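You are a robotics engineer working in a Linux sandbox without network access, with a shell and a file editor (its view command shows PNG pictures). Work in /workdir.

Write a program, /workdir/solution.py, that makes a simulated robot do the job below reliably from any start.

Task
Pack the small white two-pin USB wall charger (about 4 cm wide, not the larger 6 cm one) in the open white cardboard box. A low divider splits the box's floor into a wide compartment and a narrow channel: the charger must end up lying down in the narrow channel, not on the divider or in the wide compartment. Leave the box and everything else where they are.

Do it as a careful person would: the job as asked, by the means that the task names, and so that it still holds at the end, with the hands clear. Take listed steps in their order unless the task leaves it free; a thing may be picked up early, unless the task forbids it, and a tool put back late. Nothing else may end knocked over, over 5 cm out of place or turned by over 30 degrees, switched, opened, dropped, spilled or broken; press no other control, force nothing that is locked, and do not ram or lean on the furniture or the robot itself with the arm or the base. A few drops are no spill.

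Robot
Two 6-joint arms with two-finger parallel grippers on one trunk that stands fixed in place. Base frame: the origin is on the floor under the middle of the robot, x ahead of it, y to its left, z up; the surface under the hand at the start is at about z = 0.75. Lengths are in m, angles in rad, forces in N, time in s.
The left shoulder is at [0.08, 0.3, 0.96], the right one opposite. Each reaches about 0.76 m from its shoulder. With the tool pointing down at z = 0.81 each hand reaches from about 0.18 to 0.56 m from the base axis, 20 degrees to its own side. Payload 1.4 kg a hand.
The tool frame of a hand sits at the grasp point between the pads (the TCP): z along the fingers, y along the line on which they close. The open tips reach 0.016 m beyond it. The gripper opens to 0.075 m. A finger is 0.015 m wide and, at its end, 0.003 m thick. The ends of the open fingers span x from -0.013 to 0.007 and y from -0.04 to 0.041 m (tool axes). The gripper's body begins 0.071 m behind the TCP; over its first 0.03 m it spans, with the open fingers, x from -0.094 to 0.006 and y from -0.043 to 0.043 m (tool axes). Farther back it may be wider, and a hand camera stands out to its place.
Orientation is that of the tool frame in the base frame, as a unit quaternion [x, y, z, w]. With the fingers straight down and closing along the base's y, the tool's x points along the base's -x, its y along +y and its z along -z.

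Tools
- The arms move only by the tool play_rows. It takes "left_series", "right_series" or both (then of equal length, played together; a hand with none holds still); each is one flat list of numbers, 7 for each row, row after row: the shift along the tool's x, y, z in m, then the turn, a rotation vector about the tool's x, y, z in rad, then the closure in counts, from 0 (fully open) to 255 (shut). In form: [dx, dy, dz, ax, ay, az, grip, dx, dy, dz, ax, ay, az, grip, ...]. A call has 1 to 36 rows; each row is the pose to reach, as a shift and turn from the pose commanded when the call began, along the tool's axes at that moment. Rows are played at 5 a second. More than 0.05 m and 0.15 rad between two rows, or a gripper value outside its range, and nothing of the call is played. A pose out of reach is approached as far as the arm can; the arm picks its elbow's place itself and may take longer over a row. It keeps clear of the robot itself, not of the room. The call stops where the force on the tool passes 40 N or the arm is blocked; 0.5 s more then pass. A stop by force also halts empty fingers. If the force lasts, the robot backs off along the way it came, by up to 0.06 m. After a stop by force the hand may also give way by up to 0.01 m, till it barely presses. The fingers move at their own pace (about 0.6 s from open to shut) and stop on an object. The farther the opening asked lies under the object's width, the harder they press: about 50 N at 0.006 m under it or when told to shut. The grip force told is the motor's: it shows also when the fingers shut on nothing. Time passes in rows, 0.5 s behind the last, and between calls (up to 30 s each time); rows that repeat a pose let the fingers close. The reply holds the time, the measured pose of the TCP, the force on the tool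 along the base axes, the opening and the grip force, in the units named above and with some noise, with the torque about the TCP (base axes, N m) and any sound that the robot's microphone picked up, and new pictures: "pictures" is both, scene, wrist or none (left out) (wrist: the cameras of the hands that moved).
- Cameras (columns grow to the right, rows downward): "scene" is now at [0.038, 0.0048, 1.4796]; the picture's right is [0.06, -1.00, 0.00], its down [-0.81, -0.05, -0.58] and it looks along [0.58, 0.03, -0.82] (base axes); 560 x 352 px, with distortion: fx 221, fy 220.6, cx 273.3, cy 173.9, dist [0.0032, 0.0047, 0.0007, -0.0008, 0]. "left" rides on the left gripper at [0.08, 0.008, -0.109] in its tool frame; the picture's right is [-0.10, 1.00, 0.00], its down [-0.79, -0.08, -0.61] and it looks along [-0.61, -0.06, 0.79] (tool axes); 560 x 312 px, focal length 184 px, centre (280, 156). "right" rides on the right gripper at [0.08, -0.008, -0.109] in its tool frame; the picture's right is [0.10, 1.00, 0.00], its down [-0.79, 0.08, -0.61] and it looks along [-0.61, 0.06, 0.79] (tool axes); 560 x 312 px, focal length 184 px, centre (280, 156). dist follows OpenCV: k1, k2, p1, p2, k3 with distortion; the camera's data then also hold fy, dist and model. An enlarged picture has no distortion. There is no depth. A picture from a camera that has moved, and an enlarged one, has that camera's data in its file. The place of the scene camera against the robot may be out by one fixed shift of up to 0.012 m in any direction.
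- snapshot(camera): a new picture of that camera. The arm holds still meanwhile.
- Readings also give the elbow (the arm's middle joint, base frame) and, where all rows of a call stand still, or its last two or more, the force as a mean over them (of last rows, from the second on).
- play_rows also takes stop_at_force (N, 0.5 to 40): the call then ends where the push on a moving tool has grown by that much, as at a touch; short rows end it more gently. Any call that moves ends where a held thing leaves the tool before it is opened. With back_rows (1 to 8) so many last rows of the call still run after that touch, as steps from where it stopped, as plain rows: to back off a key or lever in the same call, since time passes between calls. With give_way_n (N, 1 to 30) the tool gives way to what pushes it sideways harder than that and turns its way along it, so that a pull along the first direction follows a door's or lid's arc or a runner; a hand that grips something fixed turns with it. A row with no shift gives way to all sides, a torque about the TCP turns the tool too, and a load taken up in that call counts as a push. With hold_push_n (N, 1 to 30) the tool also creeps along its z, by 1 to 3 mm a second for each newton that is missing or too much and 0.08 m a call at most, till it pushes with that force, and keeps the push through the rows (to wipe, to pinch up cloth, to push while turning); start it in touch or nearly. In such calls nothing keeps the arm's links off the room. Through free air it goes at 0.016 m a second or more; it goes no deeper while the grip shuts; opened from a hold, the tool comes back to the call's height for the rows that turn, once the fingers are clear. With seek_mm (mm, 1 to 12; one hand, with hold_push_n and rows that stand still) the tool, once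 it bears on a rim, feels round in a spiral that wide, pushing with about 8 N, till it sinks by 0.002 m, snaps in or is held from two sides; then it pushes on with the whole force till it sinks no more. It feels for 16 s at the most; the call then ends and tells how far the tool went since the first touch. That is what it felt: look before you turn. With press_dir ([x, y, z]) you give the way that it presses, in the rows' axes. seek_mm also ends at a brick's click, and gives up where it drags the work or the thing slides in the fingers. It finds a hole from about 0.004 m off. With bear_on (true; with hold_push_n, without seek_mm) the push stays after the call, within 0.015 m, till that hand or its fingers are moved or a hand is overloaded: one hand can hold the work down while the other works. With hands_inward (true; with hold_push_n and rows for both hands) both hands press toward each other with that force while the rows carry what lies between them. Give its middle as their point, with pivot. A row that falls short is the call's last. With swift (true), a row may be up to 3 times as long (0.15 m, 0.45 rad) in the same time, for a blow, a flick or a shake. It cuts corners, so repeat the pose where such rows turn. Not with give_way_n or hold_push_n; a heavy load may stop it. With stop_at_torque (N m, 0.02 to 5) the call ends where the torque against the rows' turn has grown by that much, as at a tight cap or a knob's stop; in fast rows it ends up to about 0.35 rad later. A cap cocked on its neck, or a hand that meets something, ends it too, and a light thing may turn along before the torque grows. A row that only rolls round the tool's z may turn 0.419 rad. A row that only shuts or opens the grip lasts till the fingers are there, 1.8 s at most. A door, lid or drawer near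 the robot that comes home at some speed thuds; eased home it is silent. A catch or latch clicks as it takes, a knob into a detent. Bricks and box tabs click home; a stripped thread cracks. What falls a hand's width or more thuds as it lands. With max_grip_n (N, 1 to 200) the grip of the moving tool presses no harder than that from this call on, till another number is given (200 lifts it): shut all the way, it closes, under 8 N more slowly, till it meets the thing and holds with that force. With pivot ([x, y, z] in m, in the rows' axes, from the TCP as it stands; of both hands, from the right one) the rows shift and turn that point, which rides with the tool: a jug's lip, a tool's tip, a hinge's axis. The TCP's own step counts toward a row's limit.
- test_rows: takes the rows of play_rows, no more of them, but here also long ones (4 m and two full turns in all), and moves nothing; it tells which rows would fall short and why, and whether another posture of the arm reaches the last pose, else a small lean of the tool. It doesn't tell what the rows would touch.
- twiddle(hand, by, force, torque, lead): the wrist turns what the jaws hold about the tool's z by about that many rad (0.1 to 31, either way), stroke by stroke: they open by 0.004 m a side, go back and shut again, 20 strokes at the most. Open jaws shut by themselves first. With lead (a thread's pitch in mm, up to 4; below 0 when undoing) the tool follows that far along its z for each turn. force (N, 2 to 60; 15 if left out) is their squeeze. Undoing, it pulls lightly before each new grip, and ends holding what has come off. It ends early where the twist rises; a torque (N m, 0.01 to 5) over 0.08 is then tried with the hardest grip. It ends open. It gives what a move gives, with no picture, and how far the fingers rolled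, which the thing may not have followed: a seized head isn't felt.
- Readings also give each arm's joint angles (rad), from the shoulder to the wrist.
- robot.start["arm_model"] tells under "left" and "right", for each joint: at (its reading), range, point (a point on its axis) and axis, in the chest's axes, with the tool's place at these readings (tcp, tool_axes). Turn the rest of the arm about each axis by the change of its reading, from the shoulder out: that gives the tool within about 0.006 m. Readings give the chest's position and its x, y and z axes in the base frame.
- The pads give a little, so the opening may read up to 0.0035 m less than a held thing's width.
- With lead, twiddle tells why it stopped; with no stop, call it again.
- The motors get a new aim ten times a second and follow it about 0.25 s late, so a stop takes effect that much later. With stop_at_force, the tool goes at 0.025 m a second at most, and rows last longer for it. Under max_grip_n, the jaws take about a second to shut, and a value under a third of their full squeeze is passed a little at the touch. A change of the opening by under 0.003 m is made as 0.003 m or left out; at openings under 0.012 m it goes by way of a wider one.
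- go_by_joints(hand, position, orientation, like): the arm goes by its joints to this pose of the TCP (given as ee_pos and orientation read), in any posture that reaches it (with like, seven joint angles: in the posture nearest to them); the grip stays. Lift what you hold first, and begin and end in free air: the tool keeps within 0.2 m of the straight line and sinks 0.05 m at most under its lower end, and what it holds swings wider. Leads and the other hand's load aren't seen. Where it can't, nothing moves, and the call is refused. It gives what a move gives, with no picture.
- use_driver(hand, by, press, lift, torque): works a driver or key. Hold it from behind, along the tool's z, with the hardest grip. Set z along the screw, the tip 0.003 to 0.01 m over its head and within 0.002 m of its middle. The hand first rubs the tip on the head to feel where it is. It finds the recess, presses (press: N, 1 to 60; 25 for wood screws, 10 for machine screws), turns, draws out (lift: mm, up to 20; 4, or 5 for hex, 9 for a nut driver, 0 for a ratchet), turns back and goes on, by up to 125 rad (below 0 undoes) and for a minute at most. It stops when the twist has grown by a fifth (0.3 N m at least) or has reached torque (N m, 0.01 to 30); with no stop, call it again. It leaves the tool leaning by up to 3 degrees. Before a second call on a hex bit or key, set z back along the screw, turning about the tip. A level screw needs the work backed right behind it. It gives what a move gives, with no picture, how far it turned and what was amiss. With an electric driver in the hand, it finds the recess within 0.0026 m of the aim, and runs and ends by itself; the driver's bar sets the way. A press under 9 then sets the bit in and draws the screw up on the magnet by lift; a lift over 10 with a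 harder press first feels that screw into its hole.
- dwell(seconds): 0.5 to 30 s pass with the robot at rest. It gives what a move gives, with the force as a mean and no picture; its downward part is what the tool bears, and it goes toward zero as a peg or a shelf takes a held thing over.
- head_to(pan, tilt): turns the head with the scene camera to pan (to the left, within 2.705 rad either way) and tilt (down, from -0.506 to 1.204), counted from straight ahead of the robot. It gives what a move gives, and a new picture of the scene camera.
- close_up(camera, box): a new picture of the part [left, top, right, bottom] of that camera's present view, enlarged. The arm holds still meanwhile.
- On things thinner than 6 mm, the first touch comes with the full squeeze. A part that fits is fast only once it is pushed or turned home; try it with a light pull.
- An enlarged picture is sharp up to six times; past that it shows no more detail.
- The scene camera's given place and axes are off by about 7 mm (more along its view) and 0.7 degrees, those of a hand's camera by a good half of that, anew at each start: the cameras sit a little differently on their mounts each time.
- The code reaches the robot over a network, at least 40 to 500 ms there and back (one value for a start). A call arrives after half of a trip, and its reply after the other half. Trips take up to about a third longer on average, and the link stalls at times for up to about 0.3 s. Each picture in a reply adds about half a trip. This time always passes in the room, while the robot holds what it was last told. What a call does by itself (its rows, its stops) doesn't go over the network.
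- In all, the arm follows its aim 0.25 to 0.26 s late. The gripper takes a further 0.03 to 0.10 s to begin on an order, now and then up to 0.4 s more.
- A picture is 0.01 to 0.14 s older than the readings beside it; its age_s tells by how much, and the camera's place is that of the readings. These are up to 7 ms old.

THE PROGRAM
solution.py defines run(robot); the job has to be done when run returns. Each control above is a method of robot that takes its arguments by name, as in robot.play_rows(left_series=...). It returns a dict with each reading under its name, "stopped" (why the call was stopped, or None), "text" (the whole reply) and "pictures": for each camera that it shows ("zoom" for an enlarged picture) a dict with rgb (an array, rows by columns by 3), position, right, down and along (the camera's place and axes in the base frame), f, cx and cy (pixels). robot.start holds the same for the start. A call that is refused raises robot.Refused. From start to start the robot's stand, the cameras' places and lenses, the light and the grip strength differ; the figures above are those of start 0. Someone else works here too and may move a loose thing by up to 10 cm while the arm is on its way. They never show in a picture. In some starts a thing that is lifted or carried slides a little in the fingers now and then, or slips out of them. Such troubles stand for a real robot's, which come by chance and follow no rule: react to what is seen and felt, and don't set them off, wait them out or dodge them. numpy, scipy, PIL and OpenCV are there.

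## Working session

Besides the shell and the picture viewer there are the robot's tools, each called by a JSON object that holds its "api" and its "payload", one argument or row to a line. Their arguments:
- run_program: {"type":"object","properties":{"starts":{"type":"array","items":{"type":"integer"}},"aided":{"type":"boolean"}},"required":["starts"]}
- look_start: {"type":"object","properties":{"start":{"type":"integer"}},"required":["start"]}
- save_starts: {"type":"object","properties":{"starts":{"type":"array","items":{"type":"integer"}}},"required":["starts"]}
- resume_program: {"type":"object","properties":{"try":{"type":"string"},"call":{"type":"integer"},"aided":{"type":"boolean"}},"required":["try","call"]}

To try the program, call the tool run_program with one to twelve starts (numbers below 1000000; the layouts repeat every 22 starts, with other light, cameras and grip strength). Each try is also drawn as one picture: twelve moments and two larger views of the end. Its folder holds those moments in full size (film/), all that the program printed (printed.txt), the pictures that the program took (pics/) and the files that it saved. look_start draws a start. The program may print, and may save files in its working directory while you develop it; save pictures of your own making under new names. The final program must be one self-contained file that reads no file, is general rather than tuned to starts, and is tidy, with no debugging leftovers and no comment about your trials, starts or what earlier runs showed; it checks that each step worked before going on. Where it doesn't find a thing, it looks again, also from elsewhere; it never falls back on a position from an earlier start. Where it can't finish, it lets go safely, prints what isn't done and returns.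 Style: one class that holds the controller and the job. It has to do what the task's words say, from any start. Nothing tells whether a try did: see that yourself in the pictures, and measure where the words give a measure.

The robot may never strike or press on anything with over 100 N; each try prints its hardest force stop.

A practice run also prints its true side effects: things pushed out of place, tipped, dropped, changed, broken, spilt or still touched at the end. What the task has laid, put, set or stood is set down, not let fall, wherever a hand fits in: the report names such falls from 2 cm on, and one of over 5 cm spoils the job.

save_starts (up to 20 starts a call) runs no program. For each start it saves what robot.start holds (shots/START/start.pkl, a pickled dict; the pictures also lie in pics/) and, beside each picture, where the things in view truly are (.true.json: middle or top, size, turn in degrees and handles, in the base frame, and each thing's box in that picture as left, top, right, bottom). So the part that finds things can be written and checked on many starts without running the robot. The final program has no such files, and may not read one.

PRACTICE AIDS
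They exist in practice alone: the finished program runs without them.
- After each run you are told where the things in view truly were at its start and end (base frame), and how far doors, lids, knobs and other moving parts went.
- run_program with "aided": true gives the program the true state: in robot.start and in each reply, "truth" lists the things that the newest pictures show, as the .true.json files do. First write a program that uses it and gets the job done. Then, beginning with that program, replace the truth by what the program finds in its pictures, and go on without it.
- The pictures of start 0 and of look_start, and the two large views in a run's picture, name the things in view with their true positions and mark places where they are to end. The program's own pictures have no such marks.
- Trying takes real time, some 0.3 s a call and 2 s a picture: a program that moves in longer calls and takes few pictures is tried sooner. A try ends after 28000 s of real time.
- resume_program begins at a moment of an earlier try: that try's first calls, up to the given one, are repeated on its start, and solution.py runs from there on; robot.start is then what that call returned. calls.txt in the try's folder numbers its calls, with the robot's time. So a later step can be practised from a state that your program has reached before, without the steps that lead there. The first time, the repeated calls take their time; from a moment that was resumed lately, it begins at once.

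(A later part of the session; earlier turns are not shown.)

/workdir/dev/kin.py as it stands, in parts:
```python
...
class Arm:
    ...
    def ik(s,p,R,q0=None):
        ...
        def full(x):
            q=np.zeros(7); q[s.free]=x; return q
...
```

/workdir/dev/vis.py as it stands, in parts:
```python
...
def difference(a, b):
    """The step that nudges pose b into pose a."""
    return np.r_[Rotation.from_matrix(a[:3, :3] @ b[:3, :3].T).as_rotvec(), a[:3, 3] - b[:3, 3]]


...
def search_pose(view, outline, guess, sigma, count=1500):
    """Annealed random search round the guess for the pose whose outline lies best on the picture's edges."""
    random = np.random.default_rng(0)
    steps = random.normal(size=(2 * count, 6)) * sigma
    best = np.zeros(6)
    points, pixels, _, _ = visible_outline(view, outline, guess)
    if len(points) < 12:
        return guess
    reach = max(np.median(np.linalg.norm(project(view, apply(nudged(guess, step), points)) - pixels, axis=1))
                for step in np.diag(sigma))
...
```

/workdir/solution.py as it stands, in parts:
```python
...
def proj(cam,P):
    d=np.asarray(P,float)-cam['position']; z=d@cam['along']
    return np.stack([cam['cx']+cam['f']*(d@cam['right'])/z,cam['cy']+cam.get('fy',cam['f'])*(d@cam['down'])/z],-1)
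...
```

{"api": "run_program", "payload": {
  "starts": [1,2,3],
  "aided": true
}}

```text
start 1: the program ran to its end; ended at 35 s after 35 calls; force stops 0; side effects: none; picture: runs/006_start1/film.png
truly, at the start (base frame, m): small USB charger middle [0.331, 0.05, 0.761], turned -90.0 degrees; narrow box compartment top [0.567, 0.049, 0.753], turned -93.0 degrees; white box middle [0.562, -0.05, 0.825], turned -93.0 degrees; thick USB cable middle [0.67, 0.166, 0.759]; battery charger cord middle [0.771, 0.202, 0.761]; cotton bud sachet middle [0.783, -0.181, 0.762], turned -34.0 degrees; battery charger middle [0.793, 0.119, 0.765], turned 178.0 degrees
truly, at the end (base frame, m): small USB charger middle [0.331, 0.05, 0.761], turned -90.0 degrees; narrow box compartment top [0.567, 0.049, 0.753], turned -93.0 degrees; white box middle [0.562, -0.05, 0.825], turned -93.0 degrees; thick USB cable middle [0.67, 0.166, 0.759]; battery charger cord middle [0.771, 0.202, 0.761]; battery charger middle [0.793, 0.119, 0.765], turned 178.0 degrees

start 2: the program ran to its end; ended at 39 s after 35 calls; force stops 0; side effects: none; picture: runs/006_start2/film.png
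truly, at the start (base frame, m): small USB charger middle [0.331, 0.0, 0.761], turned -90.0 degrees; narrow box compartment top [0.567, -0.001, 0.753], turned -93.0 degrees; white box middle [0.562, -0.1, 0.825], turned -93.0 degrees; thick USB cable middle [0.67, 0.116, 0.759]; cotton bud sachet middle [0.783, -0.231, 0.762], turned -34.0 degrees; battery charger plug middle [0.739, 0.099, 0.755], turned 100.0 degrees; battery charger cord middle [0.771, 0.152, 0.761]
truly, at the end (base frame, m): small USB charger middle [0.331, 0.0, 0.761], turned -90.0 degrees; narrow box compartment top [0.567, -0.001, 0.753], turned -93.0 degrees; white box middle [0.562, -0.1, 0.825], turned -93.0 degrees; thick USB cable middle [0.67, 0.116, 0.759]; battery charger plug middle [0.739, 0.099, 0.755], turned 100.0 degrees; battery charger cord middle [0.771, 0.152, 0.761]

start 3: the program ran to its end; ended at 39 s after 35 calls; force stops 0; side effects: none; picture: runs/006_start3/film.png
truly, at the start (base frame, m): small USB charger middle [0.331, -0.05, 0.761], turned -90.0 degrees; narrow box compartment top [0.567, -0.051, 0.753], turned -93.0 degrees; white box middle [0.562, -0.15, 0.825], turned -93.0 degrees; thick USB cable middle [0.67, 0.066, 0.759]; battery charger cord middle [0.771, 0.102, 0.761]
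truly, at the end (base frame, m): small USB charger middle [0.331, -0.05, 0.761], turned -90.0 degrees; white box middle [0.562, -0.15, 0.825], turned -93.0 degrees; thick USB cable middle [0.67, 0.066, 0.759]; battery charger cord middle [0.771, 0.102, 0.761]
```

```bash
cd /workdir && python3 -c "
import sys; sys.path.insert(0,'dev')
from kin import *
np.set_printoptions(precision=1,suppress=True,linewidth=200,formatter={'float':lambda x:'%5.1f'%x,'int':lambda x:'%3d'%x})
rows=[]
for s in (1,2,3):
  st,rec=pickle.load(open(f'runs/006_start{s}/rec.pkl','rb'));A=Arm(st);r=[]
  for p,R,o in rec:
    m=np.array(o['right_ee_pos']);qm=np.array(o['right_joint angles']);q,_=A.ik(p,R,qm)
    r.append(str((m-p)*1e3)+str(np.rint((qm-q)[A.free]*1e3).astype(int)))
  rows.append(r)
for k,r in enumerate(zip(*rows)):print(np.rint((rec[k][0]-[.33,0,.84])*1e3).astype(int),*r)
"
```

```text
[-10 -300 120] [  2.8   0.3  -0.4][  2   5   0 -10   2   2] [  3.9  -1.6   2.2][ -3   1  -8  -5   2  -5] [  3.6   1.7   0.9][ 10  11 -13   0   7   5]
[  0   0  60] [ -1.7  -3.3   0.8][ -4 -15  16  -4   3   6] [ -1.6  -3.1  -1.0][ -2  -6   9   4   2   5] [ -0.9  -4.1   0.3][ -3 -10   9   6   9   2]
[  0   0   0] [  1.5   0.4   4.6][ -1 -11  -3   3   3   8] [  1.8   0.5   4.4][ -2  -8  -9   9   2   5] [  2.6  -0.5   7.2][ -3 -17  -8  16  10   4]
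[  0   0   0] [  1.5   0.3   4.7][ -1 -11  -3   5   3   8] [  1.5   0.2   3.9][ -2  -8  -6   7   2   5] [  2.5  -0.5   7.2][ -3 -17  -8  16  10   4]
[  0   0  -3] [  2.3   0.2   5.0][ -3  -9  -6   8   3   8] [  1.8   0.7   4.5][  0  -8  -7   9   2   7] [  2.9  -0.2   6.4][ -3 -14  -9  16  10   4]
[  0   0  -6] [  2.7   1.3   5.4][ -1  -7 -11   8   3   8] [  1.5   0.5   4.6][  0 -10  -6   9   2   5] [  3.3  -0.0   7.0][ -1 -12 -12  16  10   4]
[  0   0  -9] [  2.1   1.2   5.6][ -1 -10  -8  10   3   8] [  1.8   1.1   5.0][  0 -10  -8   9   2   7] [  3.0  -0.5   6.0][ -3 -13  -9  14  10   2]
[  0   0  -6] [  2.3   0.8   2.7][ -1  -3  -4   0   3   6] [  1.9   1.0   2.2][  0  -3  -4  -3   2   5] [  2.8  -0.3   3.2][ -1  -5  -5   4  10   2]
[  0   0  -3] [  1.3  -0.3  -0.7][ -3   4   1  -6   3   6] [  0.6  -0.0  -1.6][  0   4   0  -5   2   5] [  1.7  -1.6  -0.4][ -3   0   0   0  10   2]
[  0   0   0] [ -0.4  -1.8  -4.3][ -3  10   6  -6   3   6] [ -0.7  -1.2  -4.8][  0  10   5  -8   2   5] [  0.2  -2.2  -3.7][ -1   7   5  -5  10   2]
[  0   0   3] [ -1.8  -2.4  -5.7][ -1  10   8  -6   3   6] [ -1.9  -2.7  -6.4][ -2  11   8  -4   2   5] [ -1.1  -3.6  -5.3][ -1   8   7  -2  10   2]
[  0   0   6] [ -2.2  -3.1  -7.1][ -3  13   9  -6   3   6] [ -2.1  -2.4  -6.1][  0  11   8  -7   2   5] [ -1.6  -3.9  -6.5][ -3   8  12  -5  10   2]
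[  0   0   9] [ -1.9  -3.7  -7.0][ -4  12  11  -7   3   4] [ -2.1  -3.0  -6.2][ -2  10   9  -4   2   3] [ -0.9  -3.7  -6.5][ -3  11   8  -5  10   2]
[  0   0   6] [ -1.8  -3.6  -4.1][ -4   6   6   4   3   4] [ -2.2  -2.7  -3.3][  0   4   5   5   2   5] [ -0.9  -3.1  -3.5][ -1   4   3   4  10   2]
[  0   0   3] [ -0.6  -1.7  -0.7][ -1  -1   1   6   3   4] [ -1.0  -1.6   0.0][  0  -3   1   9   2   5] [  0.8  -1.9  -0.1][ -1  -3  -2   7  10   2]
[  0   0   0] [  0.9  -0.8   3.0][ -3  -8  -3   8   3   4] [  0.6  -0.3   3.8][  0 -10  -4  13   2   5] [  2.4   0.1   3.8][ -1  -9  -4   4  10   2]
[  0   0  -3] [  1.8   0.6   4.6][ -1  -9  -5   4   3   4] [  1.6   0.9   4.4][  0  -8  -9  11   2   5] [  2.8  -0.8   4.9][ -3 -12  -4   7  10   2]
[  0   0  -6] [  1.9   0.1   5.0][ -3 -10  -6   8   3   4] [  1.0   0.4   4.6][  0 -11  -6   9   2   5] [  2.4  -0.2   4.4][ -1 -10  -4   4  10   2]
[  0   0  -9] [  2.2   0.9   5.1][ -1 -10  -8  10   3   4] [  1.6   0.7   5.4][  0 -11  -8  11   2   5] [  2.8  -0.4   4.8][ -1 -11  -6   9  10   2]
[  0   3  -9] [  1.1  -1.0   3.6][ -3  -9   0   9   2  -2] [  0.0  -1.9   2.1][ -3  -9   0  10  -1  -2] [  0.9  -1.9   2.5][ -2  -9   0   8   7  -2]
[  0   6  -9] [ -1.9  -2.3   1.1][ -2  -9   6   8  -1  -2] [ -1.9  -2.1   0.7][ -2  -7   5   9  -3  -3] [ -1.3  -2.7   1.8][ -2 -14   8   8   4  -4]
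[  0   9  -9] [ -1.0  -1.9   2.2][ -4 -11   5   9  -4  -4] [ -2.1  -2.4   1.6][ -2 -11   8   9  -4  -4] [ -2.7  -3.7   1.4][ -2 -16  15   8   1  -6]
[  0  12  -9] [ -2.2  -2.3   1.2][ -3 -10   8   8  -5  -3] [ -2.7  -2.3   1.2][ -1 -10   8   9  -3  -3] [ -2.6  -3.5   1.3][ -3 -13  12   7  -2  -7]
[  0   9  -9] [ -0.7  -0.0   1.6][ -1  -4  -2   8  -4   3] [ -1.6  -0.2   1.1][  1  -4  -1   8   0   1] [ -2.1  -1.0   1.4][  1  -9   4   6   1  -1]
[  0   6  -9] [  0.1   2.3   1.8][  4   2  -8   7  -1   5] [ -0.7   2.0   1.1][  6   2  -9   8   3   6] [ -1.0   0.9   1.4][  4  -3  -2   6   4   4]
[  0   3  -9] [ -0.5   1.4  -1.0][  4   8  -7   6   2   7] [ -0.8   1.0  -1.5][  5   7  -8   7   6   5] [ -0.6   2.4   0.6][  9   3  -8   5   7   7]
[  0   0  -9] [ -2.0   0.1  -3.8][  4  11  -3   3   5   8] [ -0.4   0.6  -3.0][  5  13  -9   6   9   7] [ -0.2   0.8  -1.8][  4   8  -6   4   9   4]
[  3   0  -9] [ -2.8  -1.4  -4.0][  5   6   7  -2   7   7] [ -2.0  -0.5  -3.4][  5   6   3  -1  10   8] [ -2.1  -0.4  -2.1][  7   1   6  -3  11   7]
[  6   0  -9] [ -1.4  -1.5  -1.6][  1  -2  10  -4   8   5] [ -1.4  -0.8  -1.8][  3   0   8  -5   8   6] [ -2.7  -1.2  -0.7][  5  -7  11  -3  10   5]
[  9   0  -9] [ -1.0  -0.7   1.1][  3  -9   9  -6   9   7] [ -1.6   0.1   0.8][  6  -8   9  -7  10   7] [ -1.8  -0.4   1.7][  6 -13  10  -5  10   6]
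[ 12   0  -9] [ -0.4  -0.4   1.6][  4  -8   7  -4   8   5] [ -0.7   0.5   1.3][  5  -8   7  -8   8   5] [ -1.4  -0.0   2.4][  7 -14  10  -5  12   5]
[  9   0  -9] [  1.5   0.4   1.8][  1  -2  -5   1   7   2] [  1.4   1.0   1.6][  2  -1  -3  -1   6   2] [  0.9   0.6   2.9][  3  -7  -2   2   9   0]
[  6   0  -9] [  2.4  -0.5  -0.1][ -2   5  -9   8   5  -4] [  1.6  -0.2  -0.7][  0   5  -8   6   3  -3] [  1.6   0.3   0.9][  1   0  -6   6   7  -2]
[  3   0  -9] [  1.1  -1.5  -3.0][ -4  13  -7   8   2  -4] [  0.0  -0.9  -3.1][  0  11  -6   9   1  -2] [  0.9  -1.1  -1.9][ -2   8  -6   7   4  -5]
[  0   0  -9] [  0.1  -1.2  -3.0][ -3  11  -5   6   0  -3] [  0.1  -1.1  -3.3][ -2  11  -6   7  -2  -4] [  0.7  -0.8  -3.0][ -3  11  -9   9   2  -5]
```

```bash
cd /workdir
cat > dev/main.py <<'EOF'
"""Packs the small USB wall charger flat into the narrow channel of the white box.

The channel is hardly wider than the charger, so the charger is gripped lengthwise, one fingertip
between its pins, and lowered where a recess widens the channel. Box, charger and fingers are
located by fitting their outlines to the edges in the pictures.
"""
import itertools

import cv2
import numpy as np
from scipy.spatial.transform import Rotation

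TABLE_Z = 0.75

# The box in its own frame: x along the channel, y toward the channel's side, z up from the table.
BOX_X, BOX_Y, BOX_TOP, WALL, FLOOR = 0.117, 0.157, 0.150, 0.0048, 0.003
IN_X, IN_Y = BOX_X - WALL, BOX_Y - WALL
CHANNEL_Y, RECESS_X, INSERT_TOP = (0.0795, 0.119), (-0.0233, 0.0362), 0.0245
WALLS = np.array([
    [[-BOX_X, -BOX_Y, 0], [-IN_X, BOX_Y, BOX_TOP]],
    [[IN_X, -BOX_Y, 0], [BOX_X, BOX_Y, BOX_TOP]],
    [[-BOX_X, -BOX_Y, 0], [BOX_X, -IN_Y, BOX_TOP]],
    [[-BOX_X, IN_Y, 0], [BOX_X, BOX_Y, BOX_TOP]],
])
INSERTS = np.array([
    [[-IN_X, 0.0434, FLOOR], [IN_X, CHANNEL_Y[0], INSERT_TOP]],
    [[-IN_X, CHANNEL_Y[1], FLOOR], [RECESS_X[0], 0.1505, INSERT_TOP]],
    [[RECESS_X[1], CHANNEL_Y[1], FLOOR], [IN_X, 0.1505, INSERT_TOP]],
    [[-IN_X, -IN_Y, FLOOR], [IN_X, -0.1084, 0.0205]],
])
BOX_PARTS = np.vstack([WALLS, INSERTS])

# The charger in its own frame: origin in the middle of the body, x toward the pins, z across its thickness.
HALF_BODY = np.array([0.0215, 0.019, 0.0115])
ROUNDING, PIN_Y, PIN_RADIUS, PIN_LENGTH = 0.004, 0.0095, 0.002, 0.018

# The hand in the tool frame; a finger's y counts outward from its pad.
MAX_OPENING = 0.075
FINGER_CORNER = np.array([0.007, 0, 0.0145])
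FINGER_OUTLINE = np.array([[-0.035, 0.001, -0.0216], [-0.014, 0.0003, 0.0053], [-0.0036, 0, 0.0143],
                           [0.007, 0, 0.0143], [0.007, 0.0026, 0.0143], [0.007, 0.0074, -0.0123],
                           [0.007, 0.0233, -0.0505]])
FINGER_SECTIONS = np.array([[0.0145, -0.004, 0.003], [-0.012, -0.028, 0.0075], [-0.05, -0.066, 0.024],
                            [-0.058, -0.096, 0.024], [-0.071, -0.096, 0.024]])  # z, x of the back, thickness
PALM = np.array(list(itertools.product((-0.094, 0.007), (-0.047, 0.047), (-0.058, -0.1))))
HAND_BALLS = np.array([[x, y, -0.083, 0.014] for x in (-0.084, -0.044, -0.005) for y in (-0.035, 0, 0.035)]
                      + [[x, 0, -0.123, 0.012] for x in (0, 0.02, 0.04, 0.06)]
                      + [[0.086, 0, -0.123, 0.024], [-0.08, 0, -0.1, 0.022],
                         [-0.044, 0, -0.11, 0.032], [-0.044, 0, -0.14, 0.032]])  # x, y, z, radius
JOINT_PLAY = np.array([0.003, 0.010, 0.008, 0.007, 0.005, 0.004])

EDGE_BINS = 12
BLURS = (8.0, 5.5, 4.0, 2.8, 2.0, 1.4, 1.0)


# ---------------------------------------------------------------- poses

def pose(rotation=None, position=(0, 0, 0)):
    matrix = np.eye(4)
    if rotation is not None:
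        matrix[:3, :3] = rotation
    matrix[:3, 3] = position
    return matrix


def turn(axes, degrees):
    return Rotation.from_euler(axes, degrees, degrees=True).as_matrix()


def spin(vector):
    return cv2.Rodrigues(np.asarray(vector, float))[0]


def inverse(matrix):
    return pose(matrix[:3, :3].T, -matrix[:3, :3].T @ matrix[:3, 3])


def apply(matrix, points):
    return np.asarray(points) @ matrix[:3, :3].T + matrix[:3, 3]


def lifted(matrix, height):
    return pose(position=(0, 0, height)) @ matrix


def nudged(matrix, step):
    """The pose turned about its own origin by step[:3] and shifted by step[3:], both in the outer axes."""
    return pose(spin(step[:3]) @ matrix[:3, :3], matrix[:3, 3] + step[3:])


def difference(a, b):
    """The step that nudges pose b into pose a."""
    return np.r_[Rotation.from_matrix(a[:3, :3] @ b[:3, :3].T).as_rotvec(), a[:3, 3] - b[:3, 3]]


def between(a, b, metres, radians):
    """Poses on the straight way from a (left out) to b, at most these steps apart."""
    step = difference(b, a)
    count = int(np.ceil(max(np.linalg.norm(step[3:]) / metres, np.linalg.norm(step[:3]) / radians, 1)))
    return [nudged(a, step * k / count) for k in range(1, count + 1)]


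def spread(degrees, metres):
    return np.r_[np.radians(degrees) * np.ones(3), np.asarray(metres) * np.ones(3)]


def upright_axis(matrix):
    return int(np.abs(matrix[2, :3]).argmax())


def slant(matrix):
    """Degrees between the vertical and the pose's most upright axis."""
    return np.degrees(np.arccos(min(np.abs(matrix[2, :3]).max(), 1)))


def levelled(matrix):
    """The nearest pose that has one axis vertical."""
    axis = matrix[:3, upright_axis(matrix)]
    hinge = np.cross(axis * np.sign(axis[2]), (0, 0, 1))
    return nudged(matrix, np.r_[hinge / np.sinc(slant(matrix) / 180), 0, 0, 0])


# ---------------------------------------------------------------- shapes

def charger_solids():
    octant = np.array([d for d in itertools.product(range(4), repeat=3) if sum(d) == 3], float)
    corner = HALF_BODY - ROUNDING + ROUNDING * octant / np.linalg.norm(octant, axis=1, keepdims=True)
    body = np.vstack([corner * signs for signs in itertools.product((-1, 1), repeat=3)])
    pin = np.array([[HALF_BODY[0] + x, radius * np.cos(a), radius * np.sin(a)]
                    for x, radius in ((0, PIN_RADIUS), (PIN_LENGTH - 0.001, PIN_RADIUS), (PIN_LENGTH, 0.001))
                    for a in np.arange(12) * np.pi / 6])
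    return [body, pin + (0, PIN_Y, 0), pin - (0, PIN_Y, 0)]


def finger_solids(opening):
    """Both fingers as convex pieces, each given by points along its edges."""
    pieces = [np.array([[x, opening / 2 + y, z] for z, back, thickness in np.linspace(a, b, 5)
                        for x in np.linspace(back, FINGER_CORNER[0], 4) for y in (0, thickness)])
              for a, b in zip(FINGER_SECTIONS, FINGER_SECTIONS[1:])]
    return pieces + [piece * (1, -1, 1) for piece in pieces]


def box_lines():
    """The box's edges as (start, end, whether it is a dark inner crease)."""
    lines = []
    for x, y, z, crease in ((BOX_X, BOX_Y, 0, False), (IN_X, IN_Y, FLOOR, True)):
        ring = [(x, y), (-x, y), (-x, -y), (x, -y)]
        for a, b in zip(ring, ring[1:] + ring[:1]):
            lines += [((*a, z), (*b, z), crease), ((*a, z), (*a, BOX_TOP), crease)]
            if not crease:
                lines.append(((*a, BOX_TOP), (*b, BOX_TOP), False))
    off_walls = (IN_X - 0.003, IN_Y - 0.003)
    for (x0, y0, z0), (x1, y1, z1) in INSERTS:
        ring = [(x0, y0), (x1, y0), (x1, y1), (x0, y1)]
        for a, b in zip(ring, ring[1:] + ring[:1]):
            lines.append(((*a, z1), (*b, z1), False))
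            if np.all(np.abs(np.add(a, b) / 2) < off_walls):
                lines.append(((*a, z0), (*b, z0), True))
            if np.all(np.abs(a) < off_walls):
                lines.append(((*a, z0), (*a, z1), False))
    return lines + [((RECESS_X[0], CHANNEL_Y[1], FLOOR), (RECESS_X[1], CHANNEL_Y[1], FLOOR), True)]


CHARGER = charger_solids()
CHARGER_POINTS = np.vstack(CHARGER)
BOX_LINES = box_lines()


def distance_to(parts, points):
    """Each point's distance to the nearest of the cuboids, below zero inside one."""
    beyond = np.maximum(parts[:, 0] - points[:, None], points[:, None] - parts[:, 1])
    return (np.linalg.norm(np.maximum(beyond, 0), axis=2) + np.minimum(beyond.max(2), 0)).min(1)


def behind_box(eye, points):
    """Which points a part of the box hides from the eye, all in the box's frame."""
    rays = (points - eye)[:, None, None, :]
    cores = BOX_PARTS + ((0.0007, 0.0007, -0.003), (-0.0007, -0.0007, -0.0007))
    cuts = (cores - eye) / np.where(np.abs(rays) < 1e-9, 1e-9, rays)
    enter, leave = cuts.min(2).max(-1), cuts.max(2).min(-1)
    return ((enter < leave) & (enter < 1) & (leave > 0)).any(1)


# ---------------------------------------------------------------- pictures

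def camera_pose(picture):
    axes = np.column_stack([picture["right"], picture["down"], picture["along"]])
    return pose(Rotation.from_matrix(axes).as_matrix(), picture["position"])


def make_view(picture, place):
    rgb, fx, fy = picture["rgb"], picture["f"], picture.get("fy", picture["f"])
    if "dist" in picture:
        lens = np.array([[fx, 0, picture["cx"]], [0, fy, picture["cy"]], [0, 0, 1]])
        rgb = cv2.undistort(rgb, lens, np.asarray(picture["dist"], float))
    levels = rgb.astype(np.float32) + 10
    log = np.log(levels)
    return {"pose": place, "f": np.array([fx, fy]), "c": np.array([picture["cx"], picture["cy"]]) - 0.5,
            "levels": levels, "tones": np.dstack([log.mean(2), log[..., 2] - log[..., 0]]),
            "hidden": np.zeros(rgb.shape[:2], np.uint8), "edges": {}}


def project(view, points):
    local = (np.asarray(points) - view["pose"][:3, 3]) @ view["pose"][:3, :3]
    return local[..., :2] / np.maximum(local[..., 2:], 0.005) * view["f"] + view["c"]


def in_sight(view, pixels):
    height, width = view["hidden"].shape
    inside = np.all((pixels >= 3) & (pixels <= (width - 4, height - 4)), axis=-1)
    cells = np.clip(np.rint(pixels), 0, (width - 1, height - 1)).astype(int)
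    return inside & (view["hidden"][cells[..., 1], cells[..., 0]] == 0)


def hide(view, place, solids, margin=4):
    """Marks the pixels that these convex solids cover as not to be used."""
    for solid in solids:
        hull = cv2.convexHull(np.rint(project(view, apply(place, solid))).astype(np.int32))
        cv2.fillConvexPoly(view["hidden"], hull, 1)
        cv2.polylines(view["hidden"], [hull], True, 1, 2 * margin)


# An outline function gives points on a thing's visible edges and the edges' directions there,
# both in the thing's frame, and which of the points lie in dark creases.

def charger_outline(view, place):
    flat = [project(view, apply(place, solid)).astype(np.float32) for solid in CHARGER]
    orders = [cv2.convexHull(pixels, returnPoints=False)[:, 0] for pixels in flat]
    hulls = [pixels[order] for pixels, order in zip(flat, orders)]
    spacing = max(2.5, cv2.arcLength(hulls[0], True) / 160)
    points, directions = [], []
    for k, (solid, order) in enumerate(zip(CHARGER, orders)):
        loop = np.r_[order, order[0]]
        run = np.r_[0, np.cumsum(np.linalg.norm(np.diff(flat[k][loop], axis=0), axis=1))]
        at = np.interp(np.arange(0, run[-1], spacing * (2 if k else 1))[:200], run, np.arange(len(loop)))
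        side = np.minimum(at.astype(int), len(order) - 1)
        along = solid[loop[side + 1]] - solid[loop[side]]
        found = solid[loop[side]] + along * (at - side)[:, None]
        free = np.array([all(cv2.pointPolygonTest(hull, tuple(pixel), True) < -1 for hull in hulls[:k] + hulls[k + 1:])
                         for pixel in project(view, apply(place, found))], bool)
        points.append(found[free])
        directions.append(along[free])
    points, directions = np.vstack(points), np.vstack(directions)
    into_box = inverse(view["box"])
    seen = ~behind_box(apply(into_box, view["pose"][:3, 3]), apply(into_box @ place, points))
    return points[seen], directions[seen], np.zeros(seen.sum(), bool)


def box_outline(view, place):
    points, directions, creases = [], [], []
    for start, end, crease in BOX_LINES:
        dense = np.linspace(start, end, 150)
        pixels = project(view, apply(place, dense))
        run = np.r_[0, np.cumsum(np.linalg.norm(np.diff(pixels, axis=0), axis=1))]
        keep = np.r_[False, np.diff(run // 5) > 0] & (run < run[-1] - 3) & in_sight(view, pixels)
        points.append(dense[keep])
        directions.append(np.tile(np.subtract(end, start), (keep.sum(), 1)))
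        creases.append(np.full(keep.sum(), crease))
    points = np.vstack(points)
    seen = ~behind_box(apply(inverse(place), view["pose"][:3, 3]), points)
    return points[seen], np.vstack(directions)[seen], np.concatenate(creases)[seen]


def finger_outline(opening):
    chain = FINGER_OUTLINE + (0, opening / 2, 0)
    samples = np.array([(a + (b - a) * (k + 0.5) / count, b - a)
                        for a, b, count in zip(chain, chain[1:], (12, 6, 6, 2, 14, 20)) for k in range(count)])
    samples = np.vstack([samples, samples * (1, -1, 1)])
    return lambda view, place: (samples[:, 0], samples[:, 1], np.zeros(len(samples), bool))


def visible_outline(view, outline, place):
    points, directions, creases = outline(view, place)
    pixels = project(view, apply(place, points))
    along = project(view, apply(place, points + 1e-3 * directions)) - pixels
    normals = along[:, ::-1] * (-1, 1) / np.maximum(np.linalg.norm(along, axis=1, keepdims=True), 1e-12)
    seen = in_sight(view, pixels)
    return points[seen], pixels[seen], normals[seen], creases[seen]


def edge_maps(view, blur):
    """For each direction, how clearly an edge runs that way near each pixel."""
    edges = view["edges"]
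    if not edges:
        down, right = np.mgrid[-7:8, -7:8]
        strength = []
        for angle in np.arange(EDGE_BINS) * np.pi / EDGE_BINS:
            across = right * np.cos(angle) + down * np.sin(angle)
            along = down * np.cos(angle) - right * np.sin(angle)
            fine, wide = (across * np.exp(-across ** 2 / (2 * s ** 2) - along ** 2 / 14) for s in (0.9, 2.4))
            kernel = fine / (fine * across).sum() - wide / (wide * across).sum()
            strength.append(np.linalg.norm(cv2.filter2D(view["tones"], -1, kernel.astype(np.float32)), axis=2))
        strength = np.array(strength)
        noise = max(float(np.median(strength[:, ::4, ::4])), 0.001)
        strength = np.maximum(strength - 0.5 * strength.max(0) - 0.7 * noise, 0)
        edges[0] = strength / (strength + 1.5 * noise)
    if blur not in edges:
        edges[blur] = np.array([cv2.GaussianBlur(plane, (0, 0), blur) for plane in edges[0]])
    return edges[blur]


def search_pose(view, outline, guess, sigma, count=1200):
    """Annealed random search round the guess for the pose whose outline lies best on the picture's edges."""
    random = np.random.default_rng(0)
    points, pixels, _, _ = visible_outline(view, outline, guess)
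    if len(points) < 12:
        return guess
    reach = max(np.median(np.linalg.norm(project(view, apply(nudged(guess, step), points)) - pixels, axis=1))
                for step in np.diag(sigma))
    widest = min(sum(blur > reach / 3 for blur in BLURS), len(BLURS) - 2)
    neutral = 2 * edge_maps(view, 0)[:, ::4, ::4].mean()
    height, width = view["hidden"].shape
    unseen = np.pad(view["hidden"][1:-1, 1:-1] > 0, 1, constant_values=True)
    steps, best = random.normal(size=(2 * count, 6)) * sigma, np.zeros(6)
    for level in np.rint(np.linspace(widest, len(BLURS) - 1, 8)).astype(int):
        points, _, normals, _ = visible_outline(view, outline, nudged(guess, best))
        if len(points) < 12:
            break
        some = random.permutation(len(points))[:150]
        bins = np.rint(np.arctan2(normals[some, 1], normals[some, 0]) / np.pi * EDGE_BINS).astype(int) % EDGE_BINS
        turned = points[some] @ guess[:3, :3].T @ Rotation.from_rotvec(-steps[:, :3]).as_matrix()
        cells = np.rint(project(view, turned + (guess[:3, 3] + steps[:, 3:])[:, None]))
        columns, rows = np.moveaxis(np.clip(cells, 0, (width - 1, height - 1)).astype(int), -1, 0)
        score = np.where(unseen[rows, columns], neutral, edge_maps(view, BLURS[level])[bins, rows, columns]).mean(1)
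        elite = steps[np.argsort(-score * np.exp(-0.006 * ((steps / sigma) ** 2).sum(1)))[:count // 25]]
        best = elite[0]
        a, b, c = random.integers(len(elite), size=(3, count))
        steps = elite[a] + 0.45 * (elite[b] - elite[c]) + random.normal(size=(count, 6)) * sigma * 0.02 * BLURS[level]
        steps[:len(elite)] = elite
    return nudged(guess, best)


def edge_offsets(view, pixels, normals, creases, reach):
    """How many pixels along each normal the nearest clear edge lies, and how clear it is (0 to 1)."""
    across = np.arange(-reach - 3, reach + 3.1, 0.5)
    profile = 0
    for slide in (-2, -1, 0, 1, 2):
        middle = pixels + slide * normals[:, ::-1] * (1, -1)
        grid = (middle[:, None] + across[:, None] * normals[:, None]).astype(np.float32)
        profile = profile + cv2.remap(view["levels"], grid, None, cv2.INTER_LINEAR, borderMode=cv2.BORDER_REPLICATE)
    profile = profile / profile.mean(1, keepdims=True)
    profile = np.dstack([profile.mean(2), profile[..., 2] - profile[..., 0]])
    step = np.linalg.norm(profile[:, 8:-4] - profile[:, 4:-8] - (profile[:, 12:] - profile[:, :-12]) / 3, axis=2)
    valley = (profile[:, 9:-3, 0] + profile[:, 3:-9, 0]) / 2 - profile[:, 6:-6, 0]
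    strength = np.where(creases[:, None], np.maximum(1.5 * valley, 0.6 * step), step)
    across = across[6:-6]
    peak = np.zeros(strength.shape, bool)
    peak[:, 1:-1] = (strength[:, 1:-1] >= strength[:, :-2]) & (strength[:, 1:-1] > strength[:, 2:])
    rows = np.arange(len(pixels))
    pick = np.clip((peak * np.sqrt(strength) * np.exp(-(across / reach) ** 2)).argmax(1), 1, len(across) - 2)
    before, top, after = (strength[rows, pick + k] for k in (-1, 0, 1))
    fraction = np.clip((after - before) / np.maximum(4 * top - 2 * before - 2 * after, 1e-6), -0.5, 0.5)
    return across[pick] + 0.5 * fraction, peak[rows, pick] * top ** 2 / (top ** 2 + 0.025 ** 2)


def refine_pose(view, outline, place, guess, sigma):
    """Least-squares fit of the outline to the edges near it, held loosely to the guess."""
    for reach in (5, 4, 3, 3, 2, 2):
        points, pixels, normals, creases = visible_outline(view, outline, place)
        if len(points) < 12:
            break
        offsets, clear = edge_offsets(view, pixels, normals, creases, reach)
        slopes = np.column_stack([((project(view, apply(nudged(place, step), points)) - pixels) * normals).sum(1)
                                  for step in np.eye(6) * 1e-5]) / 1e-5
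        pull, step = difference(guess, place) / sigma ** 2, np.zeros(6)
        for _ in range(4):
            weights = 0.25 * clear / (1 + ((offsets - slopes @ step) / (0.3 * reach)) ** 2)
            step = np.linalg.solve(slopes.T @ (slopes * weights[:, None]) + np.diag(sigma ** -2.0),
                                   slopes.T @ (weights * offsets) + pull)
        place = nudged(place, step)
    return place


def agreement(view, outline, place, least=40):
    """The share of the outline, counted as at least so many points, that lies on an edge."""
    _, pixels, normals, creases = visible_outline(view, outline, place)
    if not len(pixels):
        return 0.0
    offsets, clear = edge_offsets(view, pixels, normals, creases, 6)
    return float(np.sum((np.abs(offsets) < 1.5) & (clear > 0.3)) / max(len(pixels), least))


def fit_pose(view, outline, guess, sigma, pivot=None, count=1200):
    """The thing's pose and its agreement with the picture. sigma spreads the guess about the pivot."""
    offset = np.zeros(3) if pivot is None else apply(inverse(guess), pivot)
    there, back = pose(position=offset), pose(position=-offset)

    def about_pivot(view, place):
        points, directions, creases = outline(view, place @ back)
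        return points - offset, directions, creases

    rough = search_pose(view, about_pivot, guess @ there, sigma, count)
    place = refine_pose(view, about_pivot, rough, guess @ there, sigma) @ back
    return place, agreement(view, outline, place)


def top_view(view, plane, half_size, cell):
    """The picture's tones laid out on a square of the plane, which cells are in sight, and their places."""
    ticks = np.arange(-half_size, half_size, cell)
    x, y = np.meshgrid(ticks, ticks)
    places = apply(plane, np.dstack([x, y, 0 * x]))
    pixels = project(view, places).astype(np.float32)
    tones = cv2.remap(view["tones"], pixels, None, cv2.INTER_LINEAR, borderMode=cv2.BORDER_REPLICATE)
    return tones, in_sight(view, pixels), places


def rim_candidates(view, cell=0.004):
    """Poses of the box, up to a half turn, whose rim matches a rectangle of edges, best first."""
    nx, ny = round(BOX_X / cell), round(BOX_Y / cell)
    found = []
    for yaw in range(-90, 90, 3):
        plane = pose(turn("z", yaw), (0.5, 0, TABLE_Z + BOX_TOP))
        tones, seen, places = top_view(view, plane, 0.6, cell)
        along_x, along_y = (np.linalg.norm(np.gradient(tones, axis=k), axis=2) for k in (1, 0))
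        sides = []
        for edge, size, shift, axis in ((along_x - along_y, (3, 2 * ny), nx, 1), (along_y - along_x, (2 * nx, 3), ny, 0)):
            line = cv2.blur(np.clip(edge / 0.08, 0, 1) * seen, size)
            sides += [np.roll(line, shift, axis), np.roll(line, -shift, axis)]
        score = np.prod(np.add(sides, 0.1), axis=0)[ny:-ny, nx:-nx]
        x, y, _ = places[ny:-ny, nx:-nx][np.unravel_index(score.argmax(), score.shape)]
        found.append((score.max(), pose(turn("z", yaw), (x, y, TABLE_Z))))
    peaks = [entry for k, entry in enumerate(found) if entry[0] >= max(found[k - 1][0], found[(k + 1) % len(found)][0])]
    return [place for _, place in sorted(peaks, key=lambda entry: -entry[0])[:3]]


def pale_spots(view, cell=0.003):
    """Places where something about the charger's size is whiter than what is round it, clearest first."""
    tones, seen, places = top_view(view, pose(position=(0.45, 0, TABLE_Z + 0.016)), 0.54, cell)
    whiteness = cv2.blur(0.4 * tones[..., 0] + tones[..., 1], (5, 5))
    around = np.sort([np.roll(whiteness, (round(13 * np.sin(a)), round(13 * np.cos(a))), (0, 1))
                      for a in np.arange(12) * np.pi / 6], axis=0)
    contrast = cv2.GaussianBlur((whiteness - around[7:10].mean(0)) * seen, (0, 0), 2.5)
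    peaks = (contrast == cv2.dilate(contrast, np.ones((15, 15)))) & (contrast > 0.03)
    return places[peaks][np.argsort(-contrast[peaks])]
EOF
cat > dev/dbgvis.py <<'EOF'
def draw(view, items, scale=1, gain=1.3):
    im = cv2.resize(np.clip((view["levels"][..., ::-1]-10) * float(gain), 0, 255).astype(np.uint8), None, fx=scale, fy=scale, interpolation=cv2.INTER_CUBIC)
    for outline, place, col in items:
        for p in visible_outline(view, outline, place)[1]:
            cv2.circle(im, tuple(int(round(x)) for x in ((p + .5) * scale - .5) * 8), 7, col, -1, cv2.LINE_AA, 3)
    return im
EOF
cat > dev/t_scene.py <<'EOF'
import sys,pickle,time,json; sys.path.insert(0,'dev')
from main import *; from sheet import sheet
exec(open('dev/dbgvis.py').read())
np.set_printoptions(precision=1,suppress=True,linewidth=200)
for i in range(40):
    s=pickle.load(open(f'shots/{i}/start.pkl','rb'));p=s['pictures']['scene'];v=make_view(p,camera_pose(p))
    d={x['name']:x for x in json.load(open(f'shots/{i}/pics/000_scene.true.json'))['things']}
    B=pose(turn('z',-3),np.array(d['white box']['centre'])-[0,0,.075]);t=time.time()
    c=rim_candidates(v);t=time.time()-t
    f=[fit_pose(v,box_outline,c[0]@pose(turn('z',a)),spread((.7,.7,2),.008)) for a in(0,180)]
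    sp=pale_spots(v);e=np.linalg.norm((sp-d['small USB charger']['centre']-[.009,0,0])[:,:2],axis=1)
    print(i,round(t,1),difference(c[0],B)[2:5]*[57,1e3,1e3],'%.2f %.2f'%(f[0][1],f[1][1]),'spot',e.argmin(),len(sp),round(e.min()*1e3))
EOF
python3 dev/t_scene.py | paste - - 
```

```text
0 0.6 [ 0.  14.1 -2.2] 0.92 0.75 spot 0 79 18	1 0.6 [ 0.   7.4 -1.7] 0.96 0.79 spot 0 79 8
2 0.6 [ 0.  -2.7  8.8] 0.93 0.74 spot 1 76 9	3 0.6 [ 0.  -8.8 19. ] 0.97 0.74 spot 0 72 16
4 0.7 [  3. -10.  14.] 0.99 0.77 spot 0 77 16	5 0.7 [ 0.  16.4 -8.3] 0.96 0.75 spot 0 79 18
6 0.6 [ 0.   6.2 -1.8] 0.94 0.82 spot 0 78 11	7 0.6 [  0.  -12.6  -0.7] 0.92 0.64 spot 0 74 3
8 0.6 [  3.   2. -28.] 0.90 0.68 spot 0 81 19	9 0.6 [ 0.  -5.4  6.8] 0.93 0.76 spot 0 74 9
10 0.6 [ 3. -6.  2.] 0.96 0.78 spot 0 77 7	11 0.6 [0.  9.1 4.1] 0.93 0.80 spot 0 78 12
12 0.6 [  0.    9.7 -10. ] 0.92 0.75 spot 0 77 5	13 0.6 [ 0.  -0.6 -1.3] 0.96 0.78 spot 0 73 6
14 0.6 [ 0.  33.7 14.9] 0.95 0.78 spot 0 63 35	15 0.6 [ 0.  -5.  -9.1] 0.97 0.78 spot 1 76 7
16 0.6 [ 0.  -6.5 13. ] 0.97 0.82 spot 0 71 12	17 0.6 [ 0.   3.4 -1.5] 0.95 0.75 spot 0 63 2
18 0.6 [ 0.  20.9 -0.5] 0.94 0.76 spot 0 81 18	19 0.6 [  0.  -23.3  -2.2] 0.94 0.76 spot 0 77 20
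20 0.6 [ 0.   0.7 -3.4] 0.99 0.76 spot 0 66 8	21 0.6 [ 0.  12.9 -0.1] 0.93 0.75 spot 0 77 17
22 0.6 [  0.  -14.5 -12.7] 0.89 0.66 spot 0 73 15	23 0.6 [  0.   10.5 -17.9] 0.99 0.79 spot 0 74 16
24 0.6 [ 0.   0.7 -3.4] 0.95 0.77 spot 0 71 2	25 0.6 [ 0.   1.9 -5.6] 0.91 0.76 spot 0 74 9
26 0.6 [0.  3.8 6.5] 0.96 0.75 spot 0 81 13	27 0.6 [  0.  -27.1   2. ] 0.94 0.74 spot 0 76 22
28 0.6 [ 0.  10.6  6. ] 0.92 0.75 spot 0 78 11	29 0.6 [ 0.  -4.  10.9] 0.96 0.78 spot 1 73 11
30 0.6 [0.  0.9 0.6] 0.99 0.77 spot 0 76 2	31 0.6 [ 0.  -5.8 -1.1] 0.94 0.80 spot 1 83 7
32 0.6 [ 0.   8.2 14.3] 0.95 0.73 spot 0 75 13	33 0.6 [0.  0.9 0.6] 0.97 0.82 spot 0 75 3
34 0.6 [ 0.  -5.8 -1.1] 0.82 0.73 spot 0 79 6	35 0.6 [ 0.  -0.2  6.7] 0.95 0.78 spot 0 70 6
36 0.6 [ 0.   1.5 12.6] 0.97 0.76 spot 1 69 12	37 0.6 [  0.   -1.2 -13.3] 0.95 0.75 spot 0 66 11
38 0.6 [ 0.  -7.3 -3. ] 0.97 0.77 spot 0 71 6	39 0.6 [ 0.  12.2 14.1] 0.96 0.79 spot 0 76 19
```

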